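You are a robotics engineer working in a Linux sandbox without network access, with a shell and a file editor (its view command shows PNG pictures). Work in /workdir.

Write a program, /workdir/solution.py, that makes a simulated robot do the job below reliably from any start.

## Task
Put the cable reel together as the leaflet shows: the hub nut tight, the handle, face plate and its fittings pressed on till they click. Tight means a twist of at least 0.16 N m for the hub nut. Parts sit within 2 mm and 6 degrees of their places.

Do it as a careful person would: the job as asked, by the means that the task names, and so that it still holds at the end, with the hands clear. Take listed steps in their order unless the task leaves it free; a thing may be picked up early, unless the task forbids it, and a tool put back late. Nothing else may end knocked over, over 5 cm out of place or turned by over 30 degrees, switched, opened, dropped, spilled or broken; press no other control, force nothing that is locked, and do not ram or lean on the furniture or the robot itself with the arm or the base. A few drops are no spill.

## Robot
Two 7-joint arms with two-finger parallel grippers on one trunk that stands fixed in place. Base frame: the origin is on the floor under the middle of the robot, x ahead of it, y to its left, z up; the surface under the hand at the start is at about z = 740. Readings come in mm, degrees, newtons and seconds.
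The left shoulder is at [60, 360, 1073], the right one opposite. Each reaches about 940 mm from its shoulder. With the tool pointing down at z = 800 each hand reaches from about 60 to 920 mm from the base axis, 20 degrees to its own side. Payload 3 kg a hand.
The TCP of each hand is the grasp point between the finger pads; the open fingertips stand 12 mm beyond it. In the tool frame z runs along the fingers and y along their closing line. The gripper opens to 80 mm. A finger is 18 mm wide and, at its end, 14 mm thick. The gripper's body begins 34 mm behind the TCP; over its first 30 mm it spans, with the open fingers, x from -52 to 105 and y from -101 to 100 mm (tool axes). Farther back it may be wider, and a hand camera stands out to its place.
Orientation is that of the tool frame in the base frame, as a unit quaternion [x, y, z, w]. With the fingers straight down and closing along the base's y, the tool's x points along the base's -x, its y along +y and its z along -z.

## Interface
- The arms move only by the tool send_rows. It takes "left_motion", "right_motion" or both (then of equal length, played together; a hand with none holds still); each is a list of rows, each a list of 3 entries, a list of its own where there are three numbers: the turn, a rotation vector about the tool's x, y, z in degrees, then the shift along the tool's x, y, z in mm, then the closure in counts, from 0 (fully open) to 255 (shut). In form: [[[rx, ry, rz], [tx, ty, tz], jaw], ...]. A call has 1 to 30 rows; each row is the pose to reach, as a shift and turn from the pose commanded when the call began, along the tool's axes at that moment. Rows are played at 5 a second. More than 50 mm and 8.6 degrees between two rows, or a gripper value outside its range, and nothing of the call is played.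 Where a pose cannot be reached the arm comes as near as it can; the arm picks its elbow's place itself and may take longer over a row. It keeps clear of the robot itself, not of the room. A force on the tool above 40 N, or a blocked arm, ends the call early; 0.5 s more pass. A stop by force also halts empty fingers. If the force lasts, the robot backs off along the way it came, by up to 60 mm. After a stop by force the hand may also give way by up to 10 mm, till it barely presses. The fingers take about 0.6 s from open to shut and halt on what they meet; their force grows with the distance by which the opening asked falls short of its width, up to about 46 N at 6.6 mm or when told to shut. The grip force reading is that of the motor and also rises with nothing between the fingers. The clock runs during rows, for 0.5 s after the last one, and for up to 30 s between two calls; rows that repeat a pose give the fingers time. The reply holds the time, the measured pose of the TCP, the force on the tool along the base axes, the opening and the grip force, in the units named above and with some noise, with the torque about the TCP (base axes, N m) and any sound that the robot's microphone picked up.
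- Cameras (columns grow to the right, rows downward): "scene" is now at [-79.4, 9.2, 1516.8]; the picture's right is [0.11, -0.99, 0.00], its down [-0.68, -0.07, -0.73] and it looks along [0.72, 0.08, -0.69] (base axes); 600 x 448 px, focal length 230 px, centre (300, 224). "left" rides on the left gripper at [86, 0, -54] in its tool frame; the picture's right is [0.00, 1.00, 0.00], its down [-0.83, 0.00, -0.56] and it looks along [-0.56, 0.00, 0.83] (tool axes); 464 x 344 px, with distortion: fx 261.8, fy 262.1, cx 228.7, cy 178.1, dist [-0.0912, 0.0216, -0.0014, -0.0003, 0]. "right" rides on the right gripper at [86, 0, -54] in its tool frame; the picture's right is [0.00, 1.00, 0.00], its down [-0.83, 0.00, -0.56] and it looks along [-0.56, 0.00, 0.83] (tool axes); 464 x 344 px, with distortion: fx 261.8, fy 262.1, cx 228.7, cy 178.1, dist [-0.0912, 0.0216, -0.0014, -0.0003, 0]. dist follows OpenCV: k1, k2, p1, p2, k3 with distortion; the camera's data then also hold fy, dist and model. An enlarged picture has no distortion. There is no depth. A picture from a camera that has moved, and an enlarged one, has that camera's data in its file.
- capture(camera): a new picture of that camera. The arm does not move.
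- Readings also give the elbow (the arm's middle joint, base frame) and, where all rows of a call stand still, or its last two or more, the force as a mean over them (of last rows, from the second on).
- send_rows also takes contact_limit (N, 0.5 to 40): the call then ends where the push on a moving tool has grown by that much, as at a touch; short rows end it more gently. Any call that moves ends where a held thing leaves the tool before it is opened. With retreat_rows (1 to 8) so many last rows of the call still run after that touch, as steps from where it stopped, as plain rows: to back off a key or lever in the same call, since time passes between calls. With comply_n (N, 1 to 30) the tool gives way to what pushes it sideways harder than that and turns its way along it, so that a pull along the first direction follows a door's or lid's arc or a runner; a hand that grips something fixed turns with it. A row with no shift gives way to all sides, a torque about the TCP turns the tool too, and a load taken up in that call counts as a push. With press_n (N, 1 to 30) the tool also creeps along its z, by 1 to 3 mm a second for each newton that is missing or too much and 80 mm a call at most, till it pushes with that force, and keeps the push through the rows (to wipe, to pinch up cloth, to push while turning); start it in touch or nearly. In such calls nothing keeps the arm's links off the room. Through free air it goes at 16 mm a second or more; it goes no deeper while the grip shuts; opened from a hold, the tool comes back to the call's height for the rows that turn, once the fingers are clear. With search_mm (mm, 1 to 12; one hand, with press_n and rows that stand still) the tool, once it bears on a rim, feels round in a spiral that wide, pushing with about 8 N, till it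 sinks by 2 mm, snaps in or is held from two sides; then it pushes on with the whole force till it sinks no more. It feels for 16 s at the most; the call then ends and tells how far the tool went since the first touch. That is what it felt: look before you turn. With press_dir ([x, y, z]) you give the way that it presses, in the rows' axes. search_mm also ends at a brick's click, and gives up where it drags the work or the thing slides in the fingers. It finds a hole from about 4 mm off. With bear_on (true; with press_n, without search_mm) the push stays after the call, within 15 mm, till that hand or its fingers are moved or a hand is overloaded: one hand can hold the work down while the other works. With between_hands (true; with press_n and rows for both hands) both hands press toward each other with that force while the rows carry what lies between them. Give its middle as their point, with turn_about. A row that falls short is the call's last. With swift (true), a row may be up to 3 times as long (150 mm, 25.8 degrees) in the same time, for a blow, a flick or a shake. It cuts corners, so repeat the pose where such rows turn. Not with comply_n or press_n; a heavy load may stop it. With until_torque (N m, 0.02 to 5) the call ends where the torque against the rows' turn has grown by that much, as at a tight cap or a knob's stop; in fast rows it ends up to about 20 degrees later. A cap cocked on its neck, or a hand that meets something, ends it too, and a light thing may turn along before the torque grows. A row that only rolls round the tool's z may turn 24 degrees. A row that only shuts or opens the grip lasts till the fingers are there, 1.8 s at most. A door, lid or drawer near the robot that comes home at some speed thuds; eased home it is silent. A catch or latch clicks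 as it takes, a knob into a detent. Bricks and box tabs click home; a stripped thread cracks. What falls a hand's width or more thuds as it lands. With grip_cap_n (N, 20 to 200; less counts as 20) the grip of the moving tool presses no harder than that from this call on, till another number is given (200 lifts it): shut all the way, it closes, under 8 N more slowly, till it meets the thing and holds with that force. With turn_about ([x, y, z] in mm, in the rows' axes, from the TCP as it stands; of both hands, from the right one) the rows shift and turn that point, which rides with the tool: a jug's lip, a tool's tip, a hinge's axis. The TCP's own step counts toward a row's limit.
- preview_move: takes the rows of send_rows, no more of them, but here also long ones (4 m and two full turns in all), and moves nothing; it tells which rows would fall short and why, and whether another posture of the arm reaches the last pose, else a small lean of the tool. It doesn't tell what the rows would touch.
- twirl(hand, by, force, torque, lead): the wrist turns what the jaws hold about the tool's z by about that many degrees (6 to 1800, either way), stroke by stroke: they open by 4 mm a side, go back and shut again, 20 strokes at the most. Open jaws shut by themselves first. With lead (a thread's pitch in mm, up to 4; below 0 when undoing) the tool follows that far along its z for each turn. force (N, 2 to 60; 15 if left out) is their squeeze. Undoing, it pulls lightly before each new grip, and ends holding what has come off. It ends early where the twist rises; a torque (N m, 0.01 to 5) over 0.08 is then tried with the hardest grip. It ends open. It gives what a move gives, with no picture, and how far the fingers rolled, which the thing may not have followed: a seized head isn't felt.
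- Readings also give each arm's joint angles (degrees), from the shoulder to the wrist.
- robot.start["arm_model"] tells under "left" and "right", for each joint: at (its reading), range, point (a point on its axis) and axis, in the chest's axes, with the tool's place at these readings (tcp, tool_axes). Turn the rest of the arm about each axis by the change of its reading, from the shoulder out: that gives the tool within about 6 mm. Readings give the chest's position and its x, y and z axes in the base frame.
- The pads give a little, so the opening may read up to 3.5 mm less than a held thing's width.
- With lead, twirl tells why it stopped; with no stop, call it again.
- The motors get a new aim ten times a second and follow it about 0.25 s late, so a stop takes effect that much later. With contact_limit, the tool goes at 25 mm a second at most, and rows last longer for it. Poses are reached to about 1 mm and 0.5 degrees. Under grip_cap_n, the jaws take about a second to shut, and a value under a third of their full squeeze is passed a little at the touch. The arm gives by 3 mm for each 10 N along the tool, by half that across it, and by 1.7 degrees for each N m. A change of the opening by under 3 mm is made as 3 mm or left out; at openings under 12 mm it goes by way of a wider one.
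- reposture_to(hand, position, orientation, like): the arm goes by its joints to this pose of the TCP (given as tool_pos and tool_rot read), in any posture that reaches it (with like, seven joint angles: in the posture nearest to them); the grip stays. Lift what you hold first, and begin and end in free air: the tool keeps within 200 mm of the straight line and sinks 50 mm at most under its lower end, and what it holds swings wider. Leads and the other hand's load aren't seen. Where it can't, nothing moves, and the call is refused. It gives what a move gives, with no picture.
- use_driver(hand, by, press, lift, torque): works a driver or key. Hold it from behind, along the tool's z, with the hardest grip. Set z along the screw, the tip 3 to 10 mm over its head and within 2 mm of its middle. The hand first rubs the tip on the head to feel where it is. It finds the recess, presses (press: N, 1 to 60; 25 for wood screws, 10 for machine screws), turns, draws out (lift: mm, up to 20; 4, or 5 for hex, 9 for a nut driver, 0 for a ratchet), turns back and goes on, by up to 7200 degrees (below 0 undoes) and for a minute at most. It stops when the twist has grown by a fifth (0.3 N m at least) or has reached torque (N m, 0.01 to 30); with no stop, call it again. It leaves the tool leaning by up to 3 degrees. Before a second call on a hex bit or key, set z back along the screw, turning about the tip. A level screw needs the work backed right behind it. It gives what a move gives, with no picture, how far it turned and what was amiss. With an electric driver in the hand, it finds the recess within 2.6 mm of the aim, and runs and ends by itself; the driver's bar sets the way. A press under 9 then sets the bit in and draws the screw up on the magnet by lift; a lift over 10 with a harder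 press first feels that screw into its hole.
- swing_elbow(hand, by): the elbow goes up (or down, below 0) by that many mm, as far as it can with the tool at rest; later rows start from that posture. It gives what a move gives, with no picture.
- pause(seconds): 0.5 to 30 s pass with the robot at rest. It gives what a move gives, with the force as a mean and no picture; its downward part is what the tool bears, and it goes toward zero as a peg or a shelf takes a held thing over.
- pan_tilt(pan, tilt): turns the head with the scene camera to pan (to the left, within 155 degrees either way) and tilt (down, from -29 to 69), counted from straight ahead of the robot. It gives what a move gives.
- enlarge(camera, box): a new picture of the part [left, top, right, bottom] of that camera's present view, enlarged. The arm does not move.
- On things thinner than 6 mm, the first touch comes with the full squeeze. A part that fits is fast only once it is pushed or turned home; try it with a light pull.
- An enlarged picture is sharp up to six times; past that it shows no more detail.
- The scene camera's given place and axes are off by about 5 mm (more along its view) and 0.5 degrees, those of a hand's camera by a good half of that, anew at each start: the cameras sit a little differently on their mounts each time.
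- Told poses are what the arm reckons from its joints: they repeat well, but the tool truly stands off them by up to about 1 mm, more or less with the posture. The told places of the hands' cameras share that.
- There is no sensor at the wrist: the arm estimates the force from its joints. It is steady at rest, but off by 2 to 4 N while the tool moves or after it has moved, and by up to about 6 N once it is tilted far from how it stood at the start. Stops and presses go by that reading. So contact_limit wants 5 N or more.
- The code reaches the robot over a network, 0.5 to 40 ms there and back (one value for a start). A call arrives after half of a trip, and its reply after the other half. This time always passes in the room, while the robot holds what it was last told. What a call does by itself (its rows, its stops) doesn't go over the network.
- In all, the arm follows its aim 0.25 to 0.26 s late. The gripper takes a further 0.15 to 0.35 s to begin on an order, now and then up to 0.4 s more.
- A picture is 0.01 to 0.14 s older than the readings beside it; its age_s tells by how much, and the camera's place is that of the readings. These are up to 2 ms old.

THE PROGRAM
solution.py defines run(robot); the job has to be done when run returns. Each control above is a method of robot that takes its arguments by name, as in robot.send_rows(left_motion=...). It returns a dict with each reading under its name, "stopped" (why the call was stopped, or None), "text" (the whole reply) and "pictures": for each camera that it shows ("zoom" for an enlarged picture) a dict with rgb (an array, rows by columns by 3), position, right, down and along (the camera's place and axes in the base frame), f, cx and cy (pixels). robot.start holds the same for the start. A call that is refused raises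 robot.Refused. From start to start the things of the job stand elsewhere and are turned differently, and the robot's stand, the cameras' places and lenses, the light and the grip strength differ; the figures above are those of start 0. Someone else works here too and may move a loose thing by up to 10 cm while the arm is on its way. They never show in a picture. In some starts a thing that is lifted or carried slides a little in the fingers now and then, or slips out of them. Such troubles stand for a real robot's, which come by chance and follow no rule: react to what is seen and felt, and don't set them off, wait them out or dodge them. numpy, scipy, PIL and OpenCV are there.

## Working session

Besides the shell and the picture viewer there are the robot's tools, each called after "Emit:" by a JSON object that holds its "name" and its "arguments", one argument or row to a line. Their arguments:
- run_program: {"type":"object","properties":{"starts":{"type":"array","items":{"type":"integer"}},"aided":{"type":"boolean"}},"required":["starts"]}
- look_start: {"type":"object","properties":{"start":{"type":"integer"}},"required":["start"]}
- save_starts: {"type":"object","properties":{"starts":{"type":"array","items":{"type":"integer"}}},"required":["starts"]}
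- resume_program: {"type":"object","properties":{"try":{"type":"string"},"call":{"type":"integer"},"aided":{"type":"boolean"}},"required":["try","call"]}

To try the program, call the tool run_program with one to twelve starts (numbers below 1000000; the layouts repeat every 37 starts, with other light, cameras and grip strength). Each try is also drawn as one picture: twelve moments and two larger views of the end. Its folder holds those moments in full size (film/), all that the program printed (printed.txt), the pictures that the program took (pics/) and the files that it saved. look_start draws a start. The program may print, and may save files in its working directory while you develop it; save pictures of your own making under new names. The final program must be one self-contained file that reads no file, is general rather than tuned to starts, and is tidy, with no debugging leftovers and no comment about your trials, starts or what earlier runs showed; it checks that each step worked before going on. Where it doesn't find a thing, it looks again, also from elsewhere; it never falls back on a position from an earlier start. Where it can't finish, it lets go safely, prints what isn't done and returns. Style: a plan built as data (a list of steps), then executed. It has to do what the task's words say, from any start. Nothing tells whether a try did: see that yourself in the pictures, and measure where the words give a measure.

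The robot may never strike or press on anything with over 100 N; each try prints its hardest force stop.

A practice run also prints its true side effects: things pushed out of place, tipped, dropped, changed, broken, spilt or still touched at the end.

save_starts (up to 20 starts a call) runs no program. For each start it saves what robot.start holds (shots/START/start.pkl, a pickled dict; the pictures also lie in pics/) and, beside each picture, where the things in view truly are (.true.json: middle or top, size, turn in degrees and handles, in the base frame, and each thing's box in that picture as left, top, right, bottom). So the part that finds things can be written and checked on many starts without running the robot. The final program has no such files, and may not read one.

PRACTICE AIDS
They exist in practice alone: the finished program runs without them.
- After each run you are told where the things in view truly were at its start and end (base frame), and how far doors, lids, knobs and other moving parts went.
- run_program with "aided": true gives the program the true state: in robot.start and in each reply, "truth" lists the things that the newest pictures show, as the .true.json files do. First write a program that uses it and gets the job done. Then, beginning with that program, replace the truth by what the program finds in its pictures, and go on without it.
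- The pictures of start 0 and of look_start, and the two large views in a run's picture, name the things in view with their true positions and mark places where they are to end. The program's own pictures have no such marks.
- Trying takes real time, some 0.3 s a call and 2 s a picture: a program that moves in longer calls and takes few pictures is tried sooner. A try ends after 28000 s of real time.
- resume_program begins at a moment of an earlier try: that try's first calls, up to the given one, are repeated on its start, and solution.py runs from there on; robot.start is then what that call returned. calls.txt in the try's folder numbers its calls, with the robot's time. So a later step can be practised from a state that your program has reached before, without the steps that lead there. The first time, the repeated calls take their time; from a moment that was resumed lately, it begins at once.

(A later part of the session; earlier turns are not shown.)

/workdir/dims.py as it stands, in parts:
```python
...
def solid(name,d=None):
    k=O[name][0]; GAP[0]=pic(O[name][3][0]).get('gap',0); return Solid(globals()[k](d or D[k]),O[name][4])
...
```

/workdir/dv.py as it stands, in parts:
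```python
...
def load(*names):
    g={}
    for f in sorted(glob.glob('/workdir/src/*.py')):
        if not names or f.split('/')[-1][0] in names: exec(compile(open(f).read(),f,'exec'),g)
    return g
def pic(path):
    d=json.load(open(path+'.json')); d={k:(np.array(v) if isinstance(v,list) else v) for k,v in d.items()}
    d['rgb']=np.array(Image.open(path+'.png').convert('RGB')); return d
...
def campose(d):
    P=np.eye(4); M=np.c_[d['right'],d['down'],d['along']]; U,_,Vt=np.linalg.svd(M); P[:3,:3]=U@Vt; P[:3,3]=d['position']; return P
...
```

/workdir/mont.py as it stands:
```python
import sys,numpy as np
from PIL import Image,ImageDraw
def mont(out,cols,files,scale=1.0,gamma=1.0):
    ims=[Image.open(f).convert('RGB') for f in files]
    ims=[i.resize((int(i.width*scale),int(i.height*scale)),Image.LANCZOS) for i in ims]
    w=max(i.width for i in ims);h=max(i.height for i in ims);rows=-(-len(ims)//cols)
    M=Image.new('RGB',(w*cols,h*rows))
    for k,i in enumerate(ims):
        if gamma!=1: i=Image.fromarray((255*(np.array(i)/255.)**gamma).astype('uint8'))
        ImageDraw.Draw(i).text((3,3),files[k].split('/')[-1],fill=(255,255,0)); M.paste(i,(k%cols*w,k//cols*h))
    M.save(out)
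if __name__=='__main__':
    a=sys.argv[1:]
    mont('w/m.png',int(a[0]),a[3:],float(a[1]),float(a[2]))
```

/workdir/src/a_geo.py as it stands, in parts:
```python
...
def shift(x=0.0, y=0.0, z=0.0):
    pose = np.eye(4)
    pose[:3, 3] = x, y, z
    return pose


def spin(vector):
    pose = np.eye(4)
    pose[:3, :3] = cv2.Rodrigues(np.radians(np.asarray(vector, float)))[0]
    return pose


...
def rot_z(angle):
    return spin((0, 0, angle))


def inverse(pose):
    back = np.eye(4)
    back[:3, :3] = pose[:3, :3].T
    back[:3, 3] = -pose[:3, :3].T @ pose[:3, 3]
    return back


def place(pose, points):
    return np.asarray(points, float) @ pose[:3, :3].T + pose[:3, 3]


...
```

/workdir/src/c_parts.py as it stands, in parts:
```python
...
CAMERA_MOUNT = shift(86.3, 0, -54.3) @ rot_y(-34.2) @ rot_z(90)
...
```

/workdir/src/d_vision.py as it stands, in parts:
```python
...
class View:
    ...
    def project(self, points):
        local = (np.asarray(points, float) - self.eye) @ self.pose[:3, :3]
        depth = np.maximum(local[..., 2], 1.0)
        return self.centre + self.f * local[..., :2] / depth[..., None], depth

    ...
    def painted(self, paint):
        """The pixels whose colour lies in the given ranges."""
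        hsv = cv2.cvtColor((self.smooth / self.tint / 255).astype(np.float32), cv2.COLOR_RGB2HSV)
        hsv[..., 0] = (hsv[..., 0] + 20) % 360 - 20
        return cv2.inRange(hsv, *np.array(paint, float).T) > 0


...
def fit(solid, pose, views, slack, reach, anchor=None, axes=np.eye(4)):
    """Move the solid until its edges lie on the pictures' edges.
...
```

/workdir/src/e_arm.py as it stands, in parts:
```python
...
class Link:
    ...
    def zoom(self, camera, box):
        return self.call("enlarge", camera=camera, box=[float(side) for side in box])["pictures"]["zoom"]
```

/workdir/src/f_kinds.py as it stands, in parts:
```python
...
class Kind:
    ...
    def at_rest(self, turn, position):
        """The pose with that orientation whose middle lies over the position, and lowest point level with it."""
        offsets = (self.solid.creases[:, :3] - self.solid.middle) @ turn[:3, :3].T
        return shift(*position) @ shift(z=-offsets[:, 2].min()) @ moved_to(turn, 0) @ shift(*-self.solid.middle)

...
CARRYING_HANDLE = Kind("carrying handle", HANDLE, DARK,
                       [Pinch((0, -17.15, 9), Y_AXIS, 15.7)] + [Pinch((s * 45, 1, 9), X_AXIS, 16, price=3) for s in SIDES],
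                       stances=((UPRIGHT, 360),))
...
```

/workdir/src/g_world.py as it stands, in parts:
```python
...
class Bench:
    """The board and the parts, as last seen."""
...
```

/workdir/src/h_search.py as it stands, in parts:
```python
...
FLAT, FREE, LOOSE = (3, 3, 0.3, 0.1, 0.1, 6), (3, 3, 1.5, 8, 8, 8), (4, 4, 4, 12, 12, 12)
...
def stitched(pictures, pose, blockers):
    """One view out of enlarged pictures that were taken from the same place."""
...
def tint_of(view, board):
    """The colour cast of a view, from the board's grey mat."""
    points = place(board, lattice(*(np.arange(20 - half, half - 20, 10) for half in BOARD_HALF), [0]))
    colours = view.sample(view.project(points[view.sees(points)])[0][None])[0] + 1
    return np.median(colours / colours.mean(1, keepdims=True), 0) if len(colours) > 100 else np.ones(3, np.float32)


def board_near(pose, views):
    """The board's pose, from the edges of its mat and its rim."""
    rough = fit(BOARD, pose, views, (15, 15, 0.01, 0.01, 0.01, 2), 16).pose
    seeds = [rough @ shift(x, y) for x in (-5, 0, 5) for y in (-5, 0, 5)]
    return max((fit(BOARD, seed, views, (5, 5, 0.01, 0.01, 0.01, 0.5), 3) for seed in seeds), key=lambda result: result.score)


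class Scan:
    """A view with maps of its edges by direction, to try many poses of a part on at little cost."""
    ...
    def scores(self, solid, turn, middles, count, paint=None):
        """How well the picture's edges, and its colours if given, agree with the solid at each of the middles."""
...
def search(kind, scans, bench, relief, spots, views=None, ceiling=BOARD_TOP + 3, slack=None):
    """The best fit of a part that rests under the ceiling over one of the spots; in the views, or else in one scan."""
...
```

```bash
cd /workdir; sed -n 1,50p runs/022_start1/printed.txt | cut -c1-200; python mont.py 4 0.75 1 runs/022_start1/v00[3-9]*.jpg runs/022_start1/v01[0-4]*.jpg
```

```text
[0 t0] STEP find the parts cpu 0
[8 t12]   mount left [-0.2  0.2 -3.3] [-0.2 -0.1  0.3]
[21 t25]   mount right [-0.7  2.4 -2.4] [-0.1 -0.2 -0.1]
[29 t31]   search reel shell 0.69 [685.3 154.7 775.7] tilt 0 head -26 yaw -164 []
[29 t31]   search face plate 0.79 [ 660.  -178.8  761.5] tilt 0 head -4 yaw -90 []
[29 t31]   search winding drum 0.76 [694.9 397.  767.8] tilt 0 head -9 yaw -0 []
[29 t31]   search carrying handle 0.31 [ 386.9 -293.3  757.8] tilt 8 head 136 yaw 0 []
[29 t31]   search socket module 0.82 [488.  -94.9 761.6] tilt 0 head 151 yaw 44 []
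[29 t31]   search hub nut 0.47 [410.2  -7.  754.1] tilt 18 head -105 yaw 0 []
[29 t31]   search nylon washer 0.85 [425.  227.8 753.4] tilt 10 head 123 yaw -2 []
[29 t31]   search nylon washer 0.85 [431.5  90.  753.5] tilt 0 head -94 yaw 0 []
[29 t31]   search reset cap 0.86 [ 540. -184.  755.] tilt 0 head 170 yaw 0 []
[29 t31]   search pilot lens 0.74 [ 468.8 -245.2  755. ] tilt 0 head 139 yaw -5 []
[29 t31]   search lead guide 0.57 [483.9 285.2 770.8] tilt 0 head 115 yaw 90 []
[29 t31]   search winding peg 0.81 [ 409.4 -101.1  748.7] tilt 95 head -101 yaw -97 []
[29 t31]   search winding peg 0.80 [ 486.2 -304.   756.6] tilt 90 head 17 yaw 19 []
[29 t31]   search winding peg 0.79 [ 590.4 -297.9  756.5] tilt 90 head -154 yaw -154 []
[29 t31] STEP bring the shell within reach cpu 39
[32 t65]   see reel shell  0.77/1284 [ 0.4 -1.1  0.3] [-0.1 -0.  -0. ] v003
[32 t65]  better [688.2 144.5] ('reel shell', 'left', np.float64(0.0), array([628.2, 124.5]), 0)
[36 t75]   see reel shell  0.65/1084 [ 0.2  0.1 -0.4] [0.  0.  0.1] v004
[40 t81]   grip 4.7 [0.8 0.1 0.3]
[47 t91]   see reel shell  0.49/1290 [-4.4  2.1 -0.5] [ 0.   0.  -3.5] v005
[47 t91] STEP fit the carrying handle cpu 40
[55 t96]   search carrying handle 0.27 [385.   66.1 748.7] tilt 7 head 145 yaw -90 []
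[55 t96]   search carrying handle 0.27 [385.   66.1 748.7] tilt 7 head 145 yaw -90 []
[64 t111]   search carrying handle 0.29 [ 386.7 -292.6  758. ] tilt 7 head 156 yaw 0 []
[64 t111]   search carrying handle 0.30 [ 386.5 -287.9  758.5] tilt 7 head 162 yaw -0 []
[73 t126]   search carrying handle 0.63 [443.2 439.  757.8] tilt 0 head -46 yaw -107 []
[73 t126]  take carrying handle left price 2.5 last True width 15.7 lean 10 10 [443.2 439.  757.8] [597.9 245.5 765.9]
[77 t135]   see carrying handle  0.56/449 [ 0.6 -1.1  0.1] [ 0.  -0.   0.2] v011
[81 t142]   grip 16.4 [-0.2  0.7  3.6]
[86 t149]   see carrying handle held 0.47/311 [-0.4  0.1 -3.4] [0.1 0.5 0.2] v012
[88 t150]   see reel shell  0.44/403 [ 0.4 -0.7  0.3] [-0.   0.  -0.5] v013
[93 t156]     send_rows l {'contact_limit': 6} stopped in row 6 (left hand): TOUCH  [597.  261.1 784.8] F [0.7 0.8 1.1] Mz 0.11 gap 16.4
[93 t156]   release carrying handle [  -0.1 -121.7   17.3] [0.7 0.8 1.1]
[99 t162]   see carrying handle  0.21/529 [ 0.7  1.9 -0.4] [-3.2  0.2  1.8] v014
[102 t166]   see reel shell  0.52/1217 [-0.8  0.7 -0.3] [-0.   0.2  0.2] v015
[105 t171]   see carrying handle  0.21/475 [ 0.9  0.3 -2. ] [ 0.  -0.5  0.1] v016
[108 t177]   see reel shell  0.53/1218 [ 0.  -0.4  0.3] [ 0.  -0.  -0.2] v017
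[111 t182]   see carrying handle  0.12/481 [ 2.1  0.1 -0.3] [-0.4  1.4 -0.7] v018
fit the carrying handle: the carrying handle doesn't sit in its place
[114 t187]   see reel shell  0.50/1277 [0.5 0.1 0.1] [-0.   0.   0.2] v019
[122 t190]   search carrying handle 0.44 [610.5 256.6 757.9] tilt 0 head 88 yaw -167 []
[122 t190]   search carrying handle 0.42 [605.3 256.  766.1] tilt 0 head 82 yaw -167 []
[130 t201]   search carrying handle 0.32 [606.2 257.7 758. ] tilt 0 head 101 yaw -166 []
[130 t201]   search carrying handle 0.33 [591.7 256.6 773.9] tilt 0 head 44 yaw -168 []
[139 t215]   search carrying handle 0.29 [ 386.8 -292.1  757.6] tilt 11 head 127 yaw -0 []
[139 t215]   search carrying handle 0.32 [577.3 224.8 810.1] tilt 0 head 97 yaw 3 []
[148 t230]   search carrying handle 0.22 [613.  272.1 758. ] tilt 0 head -77 yaw -165 []
```

View /workdir/w/m.png

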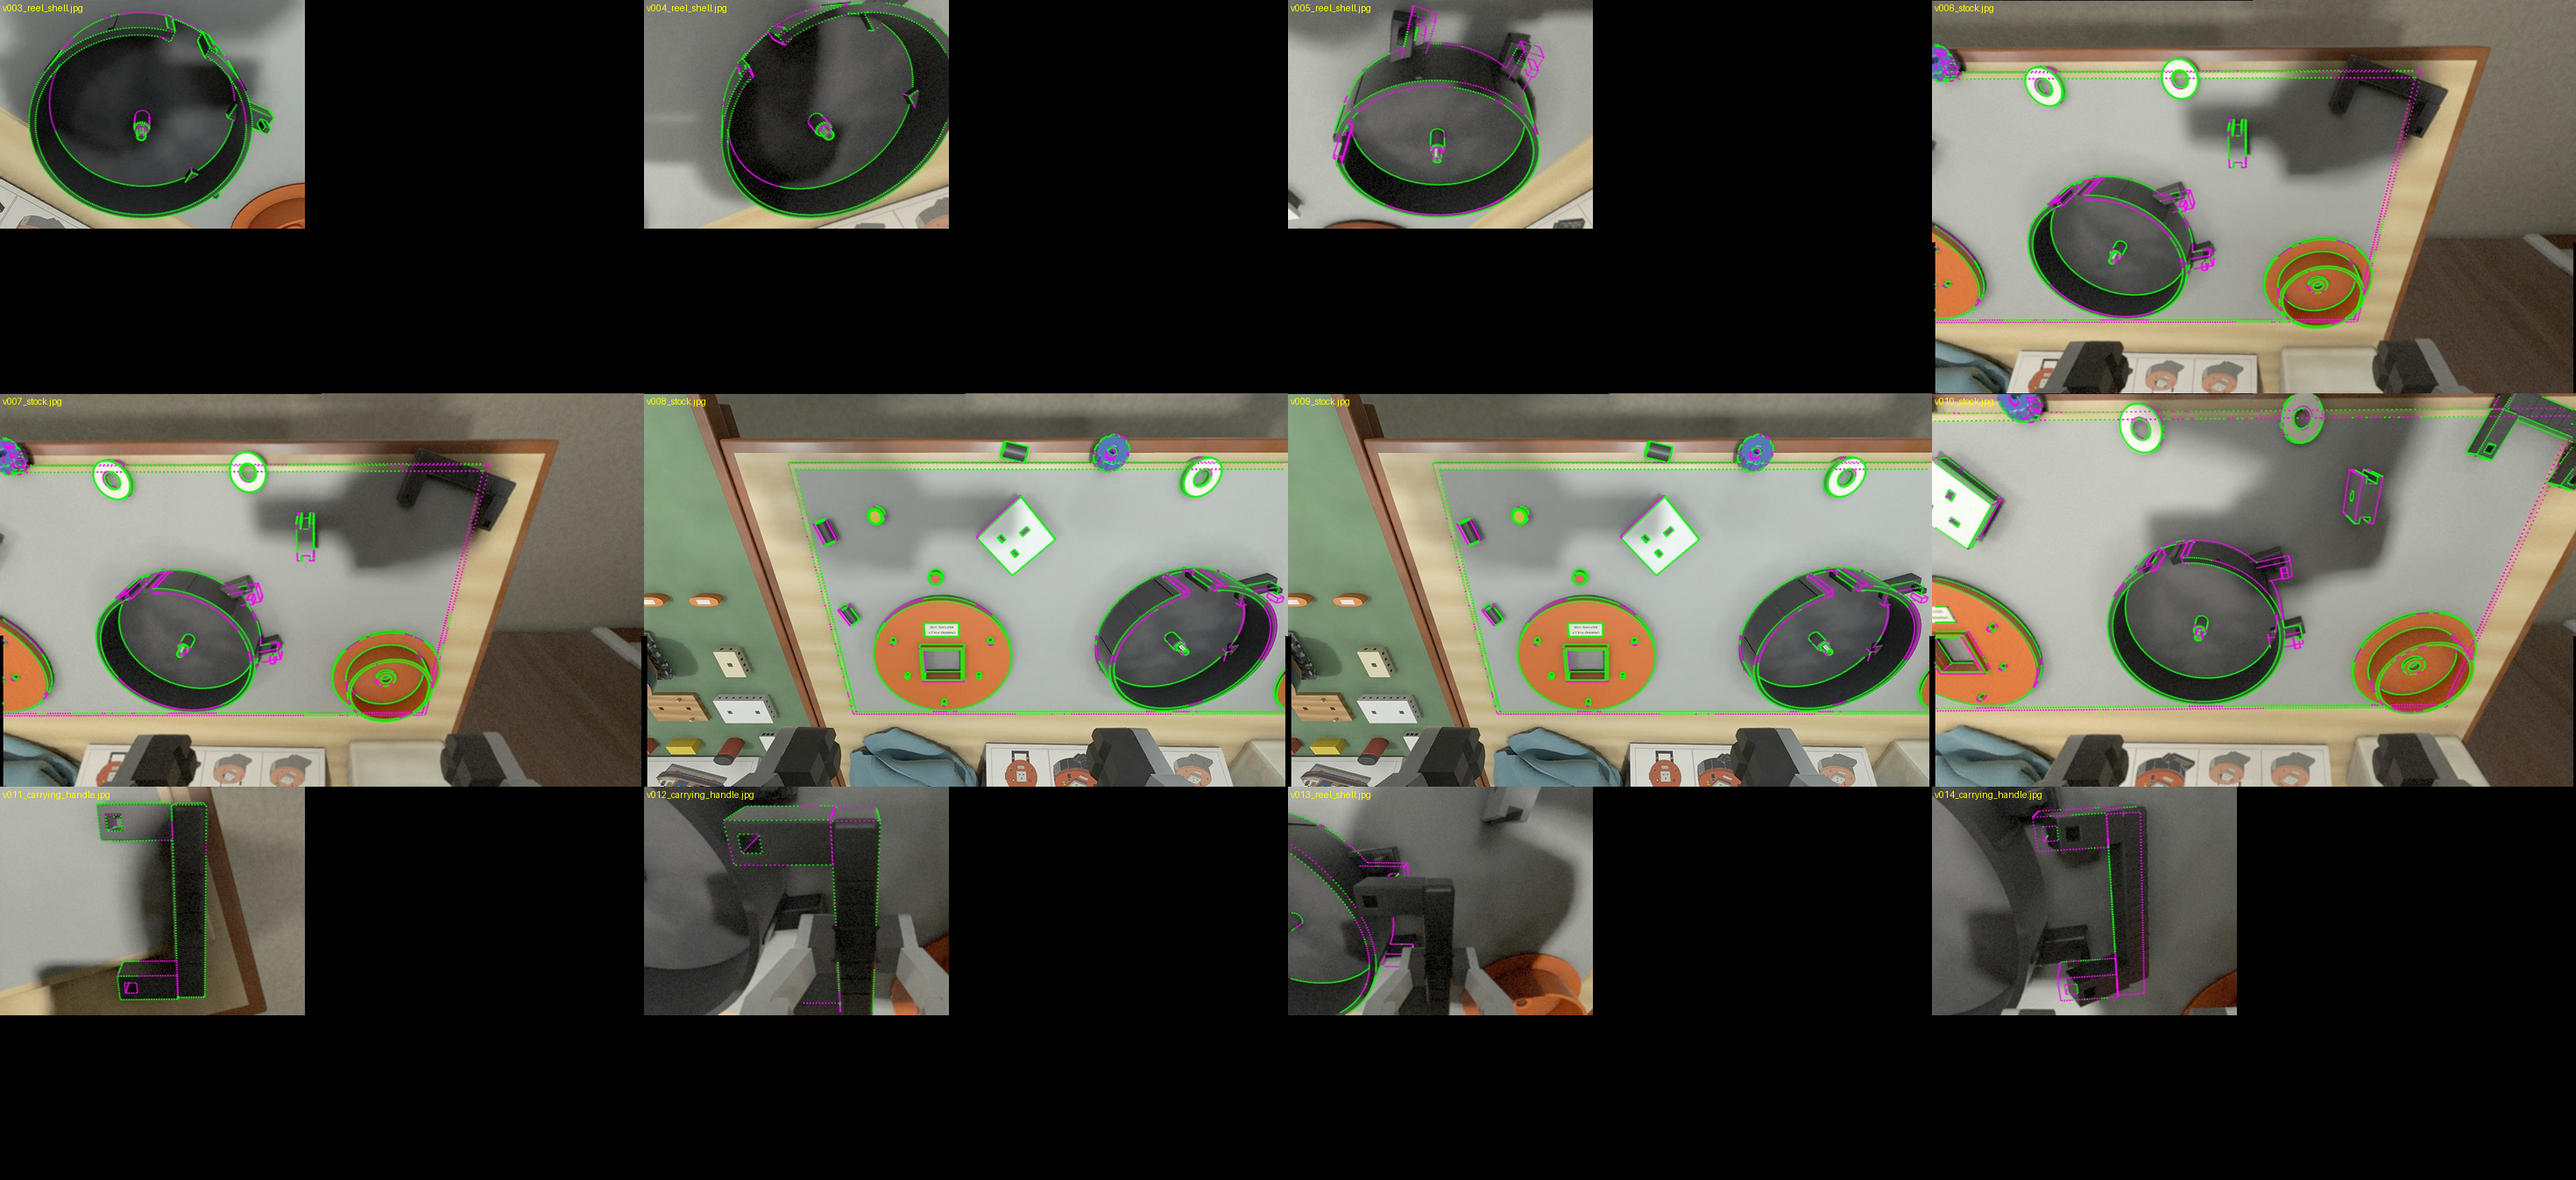

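```bash
cd /workdir; grep -n "STEP fit the winding peg" runs/022_start2/printed.txt; awk '/STEP fit the winding peg/{n++} n>=3' runs/022_start2/printed.txt | head -22 | cut -c1-200; grep -B8 -A12 "fingers shut" runs/022_start3/printed.txt | cut -c1-200; sed -n 15,18p runs/022_start2/printed.txt
```

```text
173:[514 t942] STEP fit the winding peg cpu 61
190:[574 t1036] STEP fit the winding peg cpu 69
206:[625 t1112] STEP fit the winding peg cpu 72
[625 t1112] STEP fit the winding peg cpu 72
[633 t1116]   search winding peg 0.44 [ 581.1 -267.6  756.5] tilt 90 head -3 yaw -4 []
[633 t1116]   search winding peg 0.44 [ 581.1 -267.6  756.5] tilt 90 head -3 yaw -4 []
[641 t1122]   search winding peg 0.79 [754.5 388.8 756.5] tilt 90 head -75 yaw 99 []
[648 t1134]   search winding peg 0.30 [740.4 387.2 790.1] tilt 87 head 119 yaw 106 ['v087', 'v088']
[657 t1141]   search winding peg 0.38 [581.5 504.5 756.4] tilt 90 head -0 yaw -0 []
[657 t1141]   search winding peg 0.41 [726.4 391.2 787.1] tilt 90 head 163 yaw 162 []
[665 t1145]   search winding peg 0.42 [538.8 504.1 747.4] tilt 94 head -179 yaw 179 []
[665 t1145]   search winding peg 0.57 [718.2 382.8 791.2] tilt 90 head -63 yaw 116 []
[672 t1157]   search winding peg 0.41 [712.1 372.8 786.8] tilt 87 head 31 yaw 96 ['v093', 'v094']
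[672 t1157]  take winding peg left price 10.7 last False width 14.0 lean 27 60 [712.1 372.8 786.8] [671.8 462.3 750.1]
[675 t1163]   see winding peg  0.22/165 [ 1.7  0.1 -0.5] [-0.3  0.5 -0.9] v095
[681 t1174]   search winding peg 0.41 [712.1 373.  787.7] tilt 93 head -148 yaw -136 ['v096', 'v097']
[681 t1174]  take winding peg left price 52.8 last False width 14.0 lean 7 10 [712.1 373.  787.7] [631.7  16.4 757. ]
[684 t1179]   see winding peg  0.32/171 [ 1.4 -1.2  0.1] [ 1.7 -2.8 -0.5] v098
fit the winding peg: the fingers shut at 0.0 mm on the winding peg, not at 14.0 mm
[693 t1192]   see face plate  0.80/583 [-0.6  0.2 -0.4] [-0.   0.1  0.4] v099
[700 t1201]   search winding peg 0.42 [712.  373.  787.9] tilt 87 head 31 yaw -28 ['v100', 'v101']
[700 t1201]  take winding peg left price 10.1 last False width 14.0 lean 27 60 [712.  372.9 787.8] [671.8 462.3 750.1]
[703 t1208]   see winding peg  0.19/169 [ 0.6 -0.5  0. ] [ 0.   0.  -0.8] v102
[709 t1218]   search winding peg 0.41 [711.6 373.2 788.3] tilt 86 head 32 yaw -13 ['v103', 'v104']
[709 t1218]  take winding peg left price 9.5 last False width 14.0 lean 26 60 [711.6 373.2 788.3] [671.8 462.3 750.1]
[318 t722]     send_rows r {'contact_limit': 6} stopped in row 7 (right hand): TOUCH  [677.1  82.3 835.6] F [-0.8  2.3  1.1] Mz -0.05 gap 58.1
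[318 t722]   release socket module [-0.   0.8 10.4] [-0.8  2.3  1.1]
[323 t728]   see socket module  0.86/318 [-0.5 -0.   1.2] [ 0.2 -0.4 -0. ] v043
[325 t731]     send_rows r {'contact_limit': 6} stopped in row 5 (right hand): TOUCH  [675.8  81.7 845.2] F [ 0.6  2.2 -0.2] Mz -0.08 gap 28.2
[326 t733]     send_rows r {'press_n': 18}  ['heard: snap'] [675.5  81.4 843.7] F [-1.3  1.7 19. ] Mz -0.16 gap 28.2
[328 t736] STEP fit the reset cap cpu 53
[328 t736]  take reset cap left price 1.5 last True width 16.0 lean 0 0 [510.3 -77.  755. ] [680.6 136.6 814.2]
[334 t748]   see reset cap  0.79/171 [-0.1  0.2 -0.1] [ 0.  -0.   2.3] v044
fit the reset cap: the fingers shut at 0.0 mm on the reset cap, not at 16.0 mm
[344 t763]   see face plate  0.78/849 [-0.1 -0.6  0.2] [0.1 0.1 0.6] v045
[351 t773]   search reset cap 0.00 [ 0.  -0.   5.5] tilt 0 head 0 yaw 0 ['v046', 'v047']
[361 t781]   search reset cap 0.84 [ 528.7 -145.6  755. ] tilt 0 head 166 yaw -0 []
[361 t781]  take reset cap left price 0.0 last True width 16.0 lean 0 0 [ 528.7 -145.6  755. ] [679.9 136.1 814.6]
[365 t786]   see reset cap  0.83/172 [ 1.4  0.4 -0.1] [ 0.  -0.   0.1] v049
[368 t791]   grip 15.0 [-0.3  0.3  2.3]
[373 t798]   see reset cap held 0.73/92 [ 0.1 -0.   0.4] [ 0.5 -0.  -0. ] v050
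[375 t800]   see face plate  0.68/682 [0.2 0.1 0.5] [ 0.1 -0.1  0.1] v051
[378 t804]     send_rows l {'contact_limit': 6} stopped in row 5 (left hand): TOUCH  [680.6 136.4 832.8] F [0.6 1.1 0.6] Mz 0.1 gap 14.5
[379 t821]     send_rows l {'press_n': 10, 'search_mm': 3}   [681.9 139.1 828.4] F [-0.8  0.8  8.7] Mz 0.11 gap 14.5
[381 t825]     send_rows l {'press_n': 18}   [681.8 138.7 828. ] F [ 0.2  1.  18.1] Mz 0.17 gap 14.5
[382 t826]     send_rows l {'press_n': 30}  ['heard: snap'] [681.5 138.8 827.1] F [-0.2  1.2 28.8] Mz 0.21 gap 14.5
[29 t31]   search winding peg 0.80 [ 689.8 -145.8  756.5] tilt 90 head 154 yaw -24 []
[29 t31]   search winding peg 0.78 [ 589.7 -229.7  756.5] tilt 90 head 0 yaw 0 []
[29 t31]   search winding peg 0.75 [615.1 -67.9 756.5] tilt 90 head -113 yaw -114 []
[29 t31] STEP bring the shell within reach cpu 39
```

```bash
cd /workdir; sed -n 173,205p runs/022_start2/printed.txt | cut -c1-180; python mont.py 4 0.6 1 runs/022_start2/v06[5-8]*.jpg runs/022_start2/v08[78]*.jpg runs/022_start2/v09[34]*.jpg
```

```text
[514 t942] STEP fit the winding peg cpu 61
[521 t955]   search winding peg 0.30 [ 701.8 -147.1  755. ] tilt 89 head 154 yaw 71 ['v066', 'v067']
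[529 t967]   search winding peg 0.64 [ 592.1 -227.3  755.2] tilt 90 head -0 yaw 96 ['v068', 'v069']
[529 t967]  take winding peg right price 11.4 last False width 14.0 lean 50 30 [ 592.1 -227.3  755.2] [651.4  60.3 751.5]
[535 t982]   see winding peg  0.86/169 [-0.7 -0.9  1. ] [-0.  -0.1 -0.1] v070
[538 t987]   grip 12.5 [2.3 2.5 0.1]
[545 t997]   see winding peg held 0.84/73 [-0.  -0.2 -0. ] [-0.1 -0.2  0. ] v071
[546 t999]   release winding peg [650.9  62.2 762.7] [-1.2  0.5  2.1]
[548 t1002]  take winding peg right price 0.9 last True width 14.0 lean 10 10 [650.9  62.2 761.5] [574.1 246.2 813.9]
[551 t1008]   see winding peg  0.77/183 [-0.5 -1.6 -0.3] [-0. -0. -0.] v072
[555 t1014]   grip 12.9 [-1.1 -0.9  1.6]
[560 t1020]   see winding peg held 0.61/103 [0.2 0.3 0.3] [-0.3 -0.2 -0. ] v073
[562 t1021]   see face plate  0.70/538 [ 0.3 -0.9  0.4] [-0.1 -0.1 -0.3] v074
[567 t1028]     send_rows r {'contact_limit': 6} stopped in row 5 (right hand): TOUCH  [574.2 245.2 839.2] F [-0.3  0.   0.8] Mz 0.06 gap 12.9
[568 t1029]     send_rows r {'press_n': 18}  ['heard: snap'] [573.2 245.  832.7] F [-0.3 -0.1 16.4] Mz 0.14 gap 12.9
[569 t1031]   release winding peg [-0.2 74.6 16.7] [-0.1  0.1  4.2]
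[574 t1036]   see winding peg  0.71/183 [0.4 0.1 0.4] [-0.6  1.1  0. ] v075
[574 t1036] STEP fit the winding peg cpu 69
[581 t1046]   search winding peg 0.73 [618.2 -68.8 755.8] tilt 90 head -113 yaw 157 ['v076', 'v077']
[581 t1046]  take winding peg right price 10.7 last False width 14.0 lean 30 50 [618.2 -68.8 756.5] [603.  -68.6 751.4]
[584 t1051]   see winding peg  0.80/184 [-0.4 -0.4 -0.8] [-0.  0.  0.] v078
[587 t1056]   grip 12.9 [-0.8  0.6  1.7]
[593 t1065]   see winding peg held 0.96/103 [ 0.1 -0.1  0. ] [ 0. -0.  0.] v079
[594 t1067]   release winding peg [601.9 -67.9 762.8] [0.7 0.4 1.8]
[596 t1070]  take winding peg left price 1.5 last True width 14.0 lean 0 0 [601.9 -67.9 761.5] [701.2 237.2 814.2]
[601 t1082]   see winding peg  0.74/184 [ 2.7 -1.6 -0. ] [-0. -0. -0.] v080
[606 t1088]   grip 14.0 [ 1.4 -0.6  0.2]
[611 t1096]   see winding peg held 0.76/109 [-0.3  0.   0.3] [-0.2  0.2  0. ] v081
[613 t1097]   see face plate  0.78/328 [0.6 0.4 0.8] [ 0.   0.1 -0.1] v082
[618 t1103]     send_rows l {'contact_limit': 6} stopped in row 5 (left hand): TOUCH  [702.1 237.8 838.8] F [0.7 0.4 0.5] Mz 0.08 gap 14.0
[619 t1104]     send_rows l {'press_n': 18}  ['heard: snap'] [702.3 237.6 832.7] F [ 1.  -1.1 15.5] Mz 0.12 gap 14.0
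[620 t1106]   release winding peg [-63.7 -37.   16.3] [1.6 0.  4.2]
[625 t1112]   see winding peg  0.72/184 [-1.   0.4  0.4] [-1.  -0.6  0. ] v083
```

View /workdir/w/m.png

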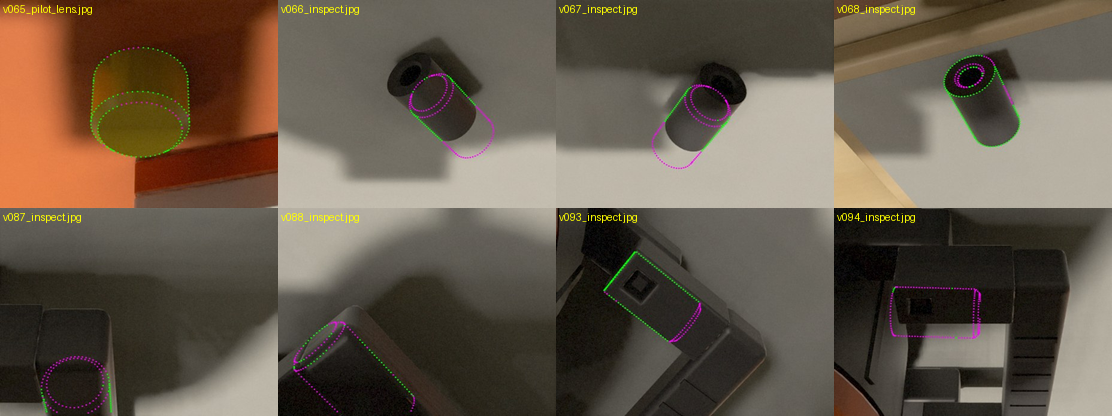

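```bash
cd /workdir; df -h . | tail -1; du -sh runs/022_start2 runs/022_start2/pics; ls runs/022_start2/pics | sed -n '1,12p'; ls runs/022_start2/pics | wc -l; cat runs/022_start2/pics/$(ls runs/022_start2/pics | grep json | sed -n 40p); awk '{print $1,$2,$3,$4}' runs/022_start2/calls.log | sed -n '514,522p'; grep -o 'elbow.*' runs/022_start3/calls.log | awk 'NR%14==0'
```

```text
/dev/vda        252G  2.2G   79G   3% /
41M	runs/022_start2
000_left.json
000_left.png
000_right.json
000_right.png
000_scene.json
000_scene.png
005_zoom.json
005_zoom.png
009_zoom.json
009_zoom.png
010_zoom.json
010_zoom.png
336
{"position": [658.1, 198.4, 920.1], "right": [0.4403, 0.8979, -0.0018], "down": [0.7444, -0.3639, 0.5598], "along": [0.5019, -0.2478, -0.8286], "f": 281.5, "cx": 186.5, "cy": 210.0, "age_s": 0.021}616 1100.2 send_rows l
617 1101.2 send_rows l
618 1102.7 send_rows l
619 1104.4 send_rows l
620 1106.1 send_rows l
621 1108.0 send_rows l
622 1109.5 send_rows l
623 1111.1 send_rows l
624 1112.1 pause l
elbow [ 250.  -226.1 1301.9] q [32 31  9 90 -5 60 42] 0
elbow [ 277.9  362.  1316. ] q [  5  28 -14 135  44  24  51] 3
elbow [ 264.   243.9 1300. ] q [ 27  31   8 115 -16  42 -28] 5
elbow [ 216.2  324.1 1357.9] q [ 16  15  -6 143   6  32   5] 5
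elbow [ 337.   244.3 1201.1] q [  19   53   15   83  -29   41 -116] 12
elbow [ 316.   246.8 1242.1] q [23 44  1 86 -2 59 -3] 10
elbow [ 273.1  329.8 1318.2] q [ 10  27  -7 111   4  42   4] 0
elbow [ 296.8  237.1 1261.2] q [27 40  2 97 -3 42  3] 5
elbow [ 218.1 -174.9 1291.1] q [ 47  34   7 120 -75  28 -58] 5
elbow [ 323.1 -187.9 1162.1] q [32 60  6 68 -6 53  8] 3
elbow [ 328.  -217.  1192.9] q [ 22  55  21  74 -34  53 -96] 0
elbow [ 331.8 -204.9 1166.1] q [ 26  59  15  68 -16  55 -39] 2
elbow [ 333.  -206.  1163.9] q [ 26  60  15  67 -16  55 -39] 2
elbow [ 333.1 -205.1 1163.9] q [ 26  60  15  68 -16  54 -38] 3
elbow [ 332.  -204.1 1164. ] q [ 26  60  14  68 -15  54 -34] 0
elbow [ 312.  -283.9 1266. ] q [ 17  39   0 108   0  33  17] 3
elbow [ 312.9 -195.1 1197.9] q [32 53  6 70 -5 58 19] 5
elbow [ 312.8 -194.9 1197. ] q [31 53  6 70 -6 58 20] 6
elbow [ -48.9 -380.1 1380. ] q [ -1 -34 -15 154 -10  59  -9] 20
elbow [ 320.2  246.  1235.2] q [ 12  49  46  90 -43  72  -9] 10
elbow [ 344.   234.9 1174. ] q [ 14  61  41  88 -48  50  28] 3
elbow [ 342.3  400.9 1231.9] q [-20  50  45 100 -44  50 -25] 3
elbow [ 247.  -330.9 1339. ] q [ 12  21  -7 126   2  43  -8] 6
elbow [ 330.1 -212.2 1182.1] q [ 25  56  13  64 -23  63 -81] 5
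elbow [ 144.    48.9 1126. ] q [-94 -70 134  65  49  63 -22] 5
elbow [ 286.1  142.  1162.9] q [-124  -65  127   77   53   64  -31] 6
elbow [  80.    33.9 1077.1] q [-81 -82 120  76  58  36  29] 5
elbow [ 155.9  128.3 1281.1] q [-95 -43 115 128  50  55 -30] 0
elbow [ 216.1  121.  1231.9] q [-109  -52  124  103   47   64  -32] 5
elbow [ -74.    71.  1145.1] q [ -53  -68  125  124   40    0 -130] 0
elbow [  82.    44.9 1154.9] q [-81 -68 118  96  69  62 -32] 5
elbow [ 201.1   78.1 1157. ] q [-103  -69  114   87   66   69  -27] 2
```

```bash
cd /workdir; cat > qs.py <<'EOF'
import re,sys,glob,numpy as np
for d in sorted(glob.glob(f'runs/{sys.argv[1]}_start*')):
    last={}
    print(d)
    for l in open(d+'/calls.log'):
        t=l.split(); q=np.array(re.search(r'q \[(.*?)\]',l).group(1).split(),int); s=t[3]
        if s in last and abs(q[2])>45 and abs(last[s][1][2])<=45 or (s in last and abs(q[2])<=45 and abs(last[s][1][2])>45):
            print('  ',re.sub(r'F \[.*elbow','E',last[s][0].strip())); print(' >',re.sub(r'F \[.*elbow','E',l.strip()))
        last[s]=(l,q)
EOF
python qs.py 022; python - <<'EOF'
import pickle
s=pickle.load(open('/workdir/shots/0/start.pkl','rb')); print(s['arm_model']['left']['range'], s['arm_model']['right']['range'])
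EOF
```

```text
runs/022_start0
   472 909.3 send_rows r    [ 704.9 -197.8  767.9] E [ 366.  -452.9 1139. ] q [ -27   68   44   81   -7   61 -115] 3
 > 473 910.8 send_rows r    [ 704.5 -197.7  793.5] E [ 361.1 -456.1 1154.8] q [ -28   65   46   83   -6   62 -114] 5
   473 910.8 send_rows r    [ 704.5 -197.7  793.5] E [ 361.1 -456.1 1154.8] q [ -28   65   46   83   -6   62 -114] 5
 > 474 917.6 send_rows r    [ 700.7 -191.   835.6] E [ 315.8 -324.1 1272. ] q [  4  38  11 101  -9  42  -3] 20
   567 1056.0 send_rows l    [ 547.3 -121.3  868.9] E [ 241.   179.  1276.1] q [ 40  37  14 102 -80  54 -53] 7
 > 568 1060.5 send_rows l    [701.8 380.8 870.6] E [ 250.9  556.2 1251. ] q [-60  48  55 117 -29  22 -63] 20
   575 1071.1 send_rows l    [717.3 433.6 793.8] E [ 270.9  582.1 1185.9] q [-58  60  50 106 -27  27 -64] 5
 > 576 1073.8 send_rows l    [721.9 427.7 830.5] E [ 307.2  485.  1247. ] q [-37  45  35  98 -34  48 -44] 8
   589 1095.1 send_rows l    [730.9 470.4 816.1] E [ 332.   504.9 1180.2] q [ -39   60   43   77  -40   74 -116] 20
 > 590 1097.6 send_rows l    [738.2 470.1 827.1] E [ 348.1  496.1 1147. ] q [ -37   67   49   65  -45   88 -169] 10
   597 1105.9 send_rows l    [713.8 469.9 793.2] E [ 337.1  514.1 1153. ] q [ -40   66   48   74  -45   81 -168] 2
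 > 598 1110.5 send_rows l    [703.5 500.3 793.1] E [ 295.1  556.1 1186.9] q [-50  58  42  88 -18  58 -76] 20
   632 1161.6 pause l    [567.9 257.2 894. ] E [ 204.8  374.1 1365.1] q [-24  13  35 134 -11  34   3] 0
 > 634 1164.4 send_rows l    [588.4 292.3 952.1] E [ 165.9  373.1 1381.9] q [-41   6  46 136  15  32 -67] 11
   635 1165.5 pause l    [588.5 292.4 952.1] E [ 165.9  373.1 1381.9] q [-41   6  46 136  15  32 -67] 0
 > 637 1167.4 send_rows l    [608.1 386.8 885. ] E [ 214.   439.9 1350.2] q [-45  20  40 132   4  27 -71] 6
runs/022_start1
runs/022_start2
   491 912.1 send_rows l    [609.8  31.5 851.7] E [ 324.1  340.  1265. ] q [ -8  43  43 104 -38  49  30] 6
 > 492 914.7 send_rows l    [595.2 310.9 859.8] E [ 242.9  464.1 1323. ] q [-48  30  52 128 -38  40 -13] 10
   513 942.3 pause l    [596.5 323.6 887.5] E [ 213.   530.  1305.9] q [-67  37  67 130 -32  37 -59] 0
 > 515 948.1 send_rows l    [ 681.  -132.9  860.2] E [ 350.9  249.9 1172.9] q [ 11  60  39  73 -38  45  -6] 14
   531 975.7 send_rows l    [ 400.6  480.1 1050.7] E [  17.  214. 1362.] q [-56 -39  34 152  23  63 -39] 5
 > 598 1079.1 send_rows l    [601.1 -68.4 859.9] E [ 197.1  111.  1235. ] q [-108  -49  138   91   38   55  -27] 17
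runs/022_start3
   165 274.3 send_rows l    [ 399.9  480.  1049.8] E [  -3.   253.2 1374.9] q [-44 -35  23 153  16  61 -32] 9
 > 331 746.0 send_rows l    [508.6 -77.7 860.9] E [ 306.9  291.8 1276.1] q [  2  41  46 108 -39  48  19] 17
   331 746.0 send_rows l    [508.6 -77.7 860.9] E [ 306.9  291.8 1276.1] q [  2  41  46 108 -39  48  19] 17
 > 332 747.5 send_rows l    [510.5 -76.7 827.5] E [ 318.   285.  1259.1] q [  4  44  43 107 -41  45  20] 5
   341 759.5 send_rows l    [509.6 -77.3 859.5] E [ 306.   290.  1275.1] q [  3  40  45 108 -38  48  18] 10
 > 342 762.0 send_rows l    [631.6 157.6 951.6] E [ 249.1  439.  1327. ] q [-44  30  63 122 -28  36 -24] 10
   345 765.9 send_rows l    [513.7 -98.6 859.4] E [ 320.2  246.  1235.2] q [ 12  49  46  90 -43  72  -9] 10
 > 346 767.6 send_rows l    [514.5 -98.3 816.3] E [ 329.9  241.  1212.1] q [ 13  54  44  90 -46  69  -8] 6
   347 768.6 pause l    [514.5 -98.2 816.3] E [ 329.9  241.  1212.1] q [ 13  54  44  90 -46  69  -8] 0
 > 349 771.8 send_rows l    [516.5 -66.3 819.7] E [ 359.   365.  1203.9] q [-14  58  59 109 -49  44 -53] 13
   362 783.8 send_rows l    [ 528.4 -145.6  859.1] E [ 327.   252.  1227.1] q [ 10  51  47  91 -43  57  26] 9
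 > 363 785.3 send_rows l    [ 528.8 -145.6  827.9] E [ 333.   245.9 1212.1] q [ 11  54  44  91 -44  54  27] 5
   369 792.9 send_rows l    [ 530.  -144.5  777.7] E [ 342.1  238.  1183.1] q [ 13  59  42  89 -47  51  28] 5
 > 370 794.6 send_rows l    [ 529.9 -144.7  852.9] E [ 330.   252.  1222.1] q [ 10  52  47  91 -44  56  26] 6
   381 824.6 send_rows l {'press_n': 18}   [681.8 138.7 828. ] E [ 343.   400.  1231.9] q [-20  50  46  99 -44  50 -25] 6
 > 382 826.3 send_rows l {'press_n': 30}  ['heard: snap'] [681.5 138.8 827.1] E [ 343.   400.  1231.9] q [-20  50  45  99 -45  50 -25] 6
   384 829.6 send_rows l    [679.6 140.1 826.4] E [ 342.3  400.9 1231.9] q [-20  50  45 100 -44  50 -25] 3
 > 385 831.1 send_rows l    [680.  139.9 856.2] E [ 333.   402.  1247.9] q [-21  47  47 100 -42  52 -26] 5
   387 833.6 pause l    [679.7 140.  886.7] E [ 322.9  402.2 1263.1] q [-23  44  49 100 -39  54 -28] 0
 > 389 837.4 send_rows l    [ 401.   480.3 1051. ] E [  23.8  204.  1358. ] q [-59 -40  37 152  25  64 -40] 15
   389 837.4 send_rows l    [ 401.   480.3 1051. ] E [  23.8  204.  1358. ] q [-59 -40  37 152  25  64 -40] 15
 > 429 902.1 send_rows l    [ 459.4 -283.8  858.7] E [ 136.9   54.9 1161.1] q [-93 -64 132  67  46  68 -21] 20
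[[-164.0, 164.0], [-99.0, 99.0], [-164.0, 164.0], [6.0, 174.0], [-164.0, 164.0], [-33.0, 179.0], [-209.0, 119.0]] [[-164.0, 164.0], [-99.0, 99.0], [-164.0, 164.0], [6.0, 174.0], [-164.0, 164.0], [-33.0, 179.0], [-209.0, 119.0]]
```

```bash
cd /workdir; cat dv.py; head -3 runs/022_start2/printed.txt; ls runs/022_start2/pics | grep -E '^5(1|2)[0-9].*png'; sed -n '/^51[4-9] /p;/^52[01] /p' runs/022_start2/calls.log | cut -c1-150; ls runs/022_start2/pics | grep -E '^0[0-3][0-9].*png' | tr '\n' ' '
```

```text
"""dev helpers: load the sources, load saved pictures, draw overlays"""
import glob,json,sys,numpy as np,cv2
from PIL import Image
def load(*names):
    g={}
    for f in sorted(glob.glob('/workdir/src/*.py')):
        if not names or f.split('/')[-1][0] in names: exec(compile(open(f).read(),f,'exec'),g)
    return g
def pic(path):
    d=json.load(open(path+'.json')); d={k:(np.array(v) if isinstance(v,list) else v) for k,v in d.items()}
    d['rgb']=np.array(Image.open(path+'.png').convert('RGB')); return d
def back(d,u,v,z):
    r=d['along']+d['right']*(u-d['cx'])/d['f']+d['down']*(v-d['cy'])/d['f']
    return d['position']+r*(z-d['position'][2])/r[2]
def ortho(d,c,z,half,yaw=0,n=700,gamma=0.6,grid=10):
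    a=np.radians(yaw); s=np.linspace(-half,half,n); X,Y=np.meshgrid(s,-s)
    P=np.stack([c[0]+X*np.cos(a)-Y*np.sin(a),c[1]+X*np.sin(a)+Y*np.cos(a),X*0+z],-1)-d['position']
    zz=P@d['along']; u=d['cx']+d['f']*(P@d['right'])/zz; v=d['cy']+d['f']*(P@d['down'])/zz
    im=cv2.remap(d['rgb'],u.astype('f4'),v.astype('f4'),cv2.INTER_CUBIC); im=(255*(im/255.)**gamma).astype('uint8')
    for g in np.arange(-(half//grid)*grid,half,grid):
        k=int(round((g+half)/(2*half)*(n-1)))
        im[k,::4]=(0,255,0); im[::4,k]=(0,255,0); cv2.putText(im,str(int(g)),(k,10),0,0.35,(255,255,0)); cv2.putText(im,str(int(-g)),(0,k),0,0.35,(255,255,0))
    return im
def grid(ims,cols,out='/workdir/w/m.png'):
    h=max(i.shape[0] for i in ims);w=max(i.shape[1] for i in ims);M=np.zeros((-(-len(ims)//cols)*h,cols*w,3),'uint8')
    for k,i in enumerate(ims): M[k//cols*h:k//cols*h+i.shape[0],k%cols*w:k%cols*w+i.shape[1]]=i
    Image.fromarray(M).save(out)
def campose(d):
    P=np.eye(4); M=np.c_[d['right'],d['down'],d['along']]; U,_,Vt=np.linalg.svd(M); P[:3,:3]=U@Vt; P[:3,3]=d['position']; return P
def draw(view,items,gamma=0.55,scale=1.0):
    im=(255*(view.rgb/255.)**gamma).astype('uint8')
    if scale!=1: im=cv2.resize(im,None,fx=scale,fy=scale,interpolation=cv2.INTER_CUBIC)
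    for solid,pose in items:
        pts,px,n=view.outline(solid,pose)
        if not len(px): continue
        o,s=view.edges_near(px,n,3); hit=(s*np.exp(-0.5*(o/1.2)**2)).max(1)
        for p,h in zip(px,hit):
            q=((p+0.5)*scale-0.5)*16
            cv2.circle(im,(int(q[0]),int(q[1])),10,(0,255,0) if h>0.4 else (255,0,255),-1,cv2.LINE_AA,4)
    return im
[0 t0] STEP find the parts cpu 0
[8 t11]   mount left [ 0.8 -0.8  2.1] [ 0.3 -0.1 -0.2]
[21 t25]   mount right [ 1.8 -0.3  3.8] [ 0.1 -0.1  0. ]
513_zoom.png
523_zoom.png
515 948.1 send_rows l    [ 681.  -132.9  860.2] F [ 0.1 -0.7  0.4] Mz -0.05 gap 59.7 elbow [ 350.9  249.9 1172.9] q [ 11  60  39  73 -38  45  -6] 14
516 949.6 send_rows l    [ 681.9 -132.3  824.4] F [1.6 0.1 0.4] Mz 0.04 gap 59.7 elbow [ 354.9  244.9 1154.1] q [ 12  64  37  71 -38  43  -6] 5
517 950.7 pause l    [ 681.9 -132.3  824.6] F [1.6 0.1 0.5] Mz 0.04 gap 59.7 elbow [ 354.9  244.9 1154.1] q [ 12  64  37  71 -38  43  -6] 0
519 954.0 send_rows l    [ 674.4 -146.   823.9] F [ 0.1 -0.3  0.5] Mz -0.04 gap 59.7 elbow [ 323.9  188.9 1161.8] q [ 28  60  20  67 -36  48  59] 14
520 955.0 pause l    [ 674.4 -146.   824. ] F [ 0.2 -0.3  0.5] Mz -0.04 gap 59.7 elbow [ 323.9  188.9 1161.8] q [ 28  60  20  67 -36  48  59] 0
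000_left.png 000_right.png 000_scene.png 005_zoom.png 009_zoom.png 010_zoom.png 014_zoom.png 015_zoom.png 016_zoom.png 017_zoom.png 018_zoom.png 019_zoom.png 024_zoom.png 025_zoom.png 029_zoom.png 030_zoom.png 031_zoom.png 032_zoom.png 033_zoom.png 034_zoom.png 038_zoom.png 
```

```bash
cd /workdir; cat > t1.py <<'EOF'
from dv import *
g=load(); globals().update(g); np.set_printoptions(suppress=True,precision=2,linewidth=200)
import os
fs=sorted(f[:-4] for f in glob.glob('runs/022_start1/pics/0[0-3]*zoom.png')); print([f[-8:-5] for f in fs])
ps=[pic(f) for f in fs[3:9]]
pose=campose(ps[0])@inverse(CAMERA_MOUNT)@shift(-.2,.2,-3.3)@spin((-.2,-.1,.3))@CAMERA_MOUNT if 0 else campose(ps[0])@shift(-.2,.2,-3.3)@spin((-.2,-.1,.3))
v=stitched(ps,pose,[]); b=Bench(); b.board=board_near(shift(600,70,749.5),[v]).pose; v.tint=tint_of(v,b.board); print(b.board[:3,3], v.tint)
k=CARRYING_HANDLE; true=k.at_rest(rot_z(-107),(444,438,749.5))
r=fit(k.solid,true,[v],FLAT,3); print(r.score, place(r.pose,k.solid.middle))
sc=Scan(v); paint=v.painted(k.paint)
m=place(r.pose,[k.solid.middle]); print('scan',sc.scores(k.solid,r.pose,m,56), sc.scores(k.solid,r.pose,m,56,paint))
px=v.project(place(r.pose,k.solid.core))[0]; hsv=cv2.cvtColor((v.smooth/v.tint/255).astype('f4'),cv2.COLOR_RGB2HSV); print(hsv[px[:,1].astype(int),px[:,0].astype(int)].T)
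EOF
python t1.py
```

```text
['005', '009', '010', '014', '015', '016', '017', '018', '019', '024', '025', '029', '030', '031', '032', '033', '034', '038']
[598.05  69.06 749.5 ] [1.02 1.03 0.95]
0.4626568215179082 [442.08 438.08 757.95]
scan [0.49] [0.26]
[[ 40.89 335.03  50.81  24.01  40.12 324.94  84.58  25.74 263.46  64.81  15.83   0.95  41.48  50.85   3.77  14.7  210.11  28.14  56.68 354.95]
 [  0.4    0.11   0.44   0.37   0.37   0.02   0.16   0.23   0.05   0.14   0.1    0.05   0.46   0.41   0.31   0.24   0.06   0.34   0.35   0.33]
 [  0.03   0.03   0.03   0.03   0.03   0.09   0.03   0.04   0.11   0.02   0.03   0.09   0.03   0.01   0.04   0.03   0.1    0.02   0.02   0.02]]
```

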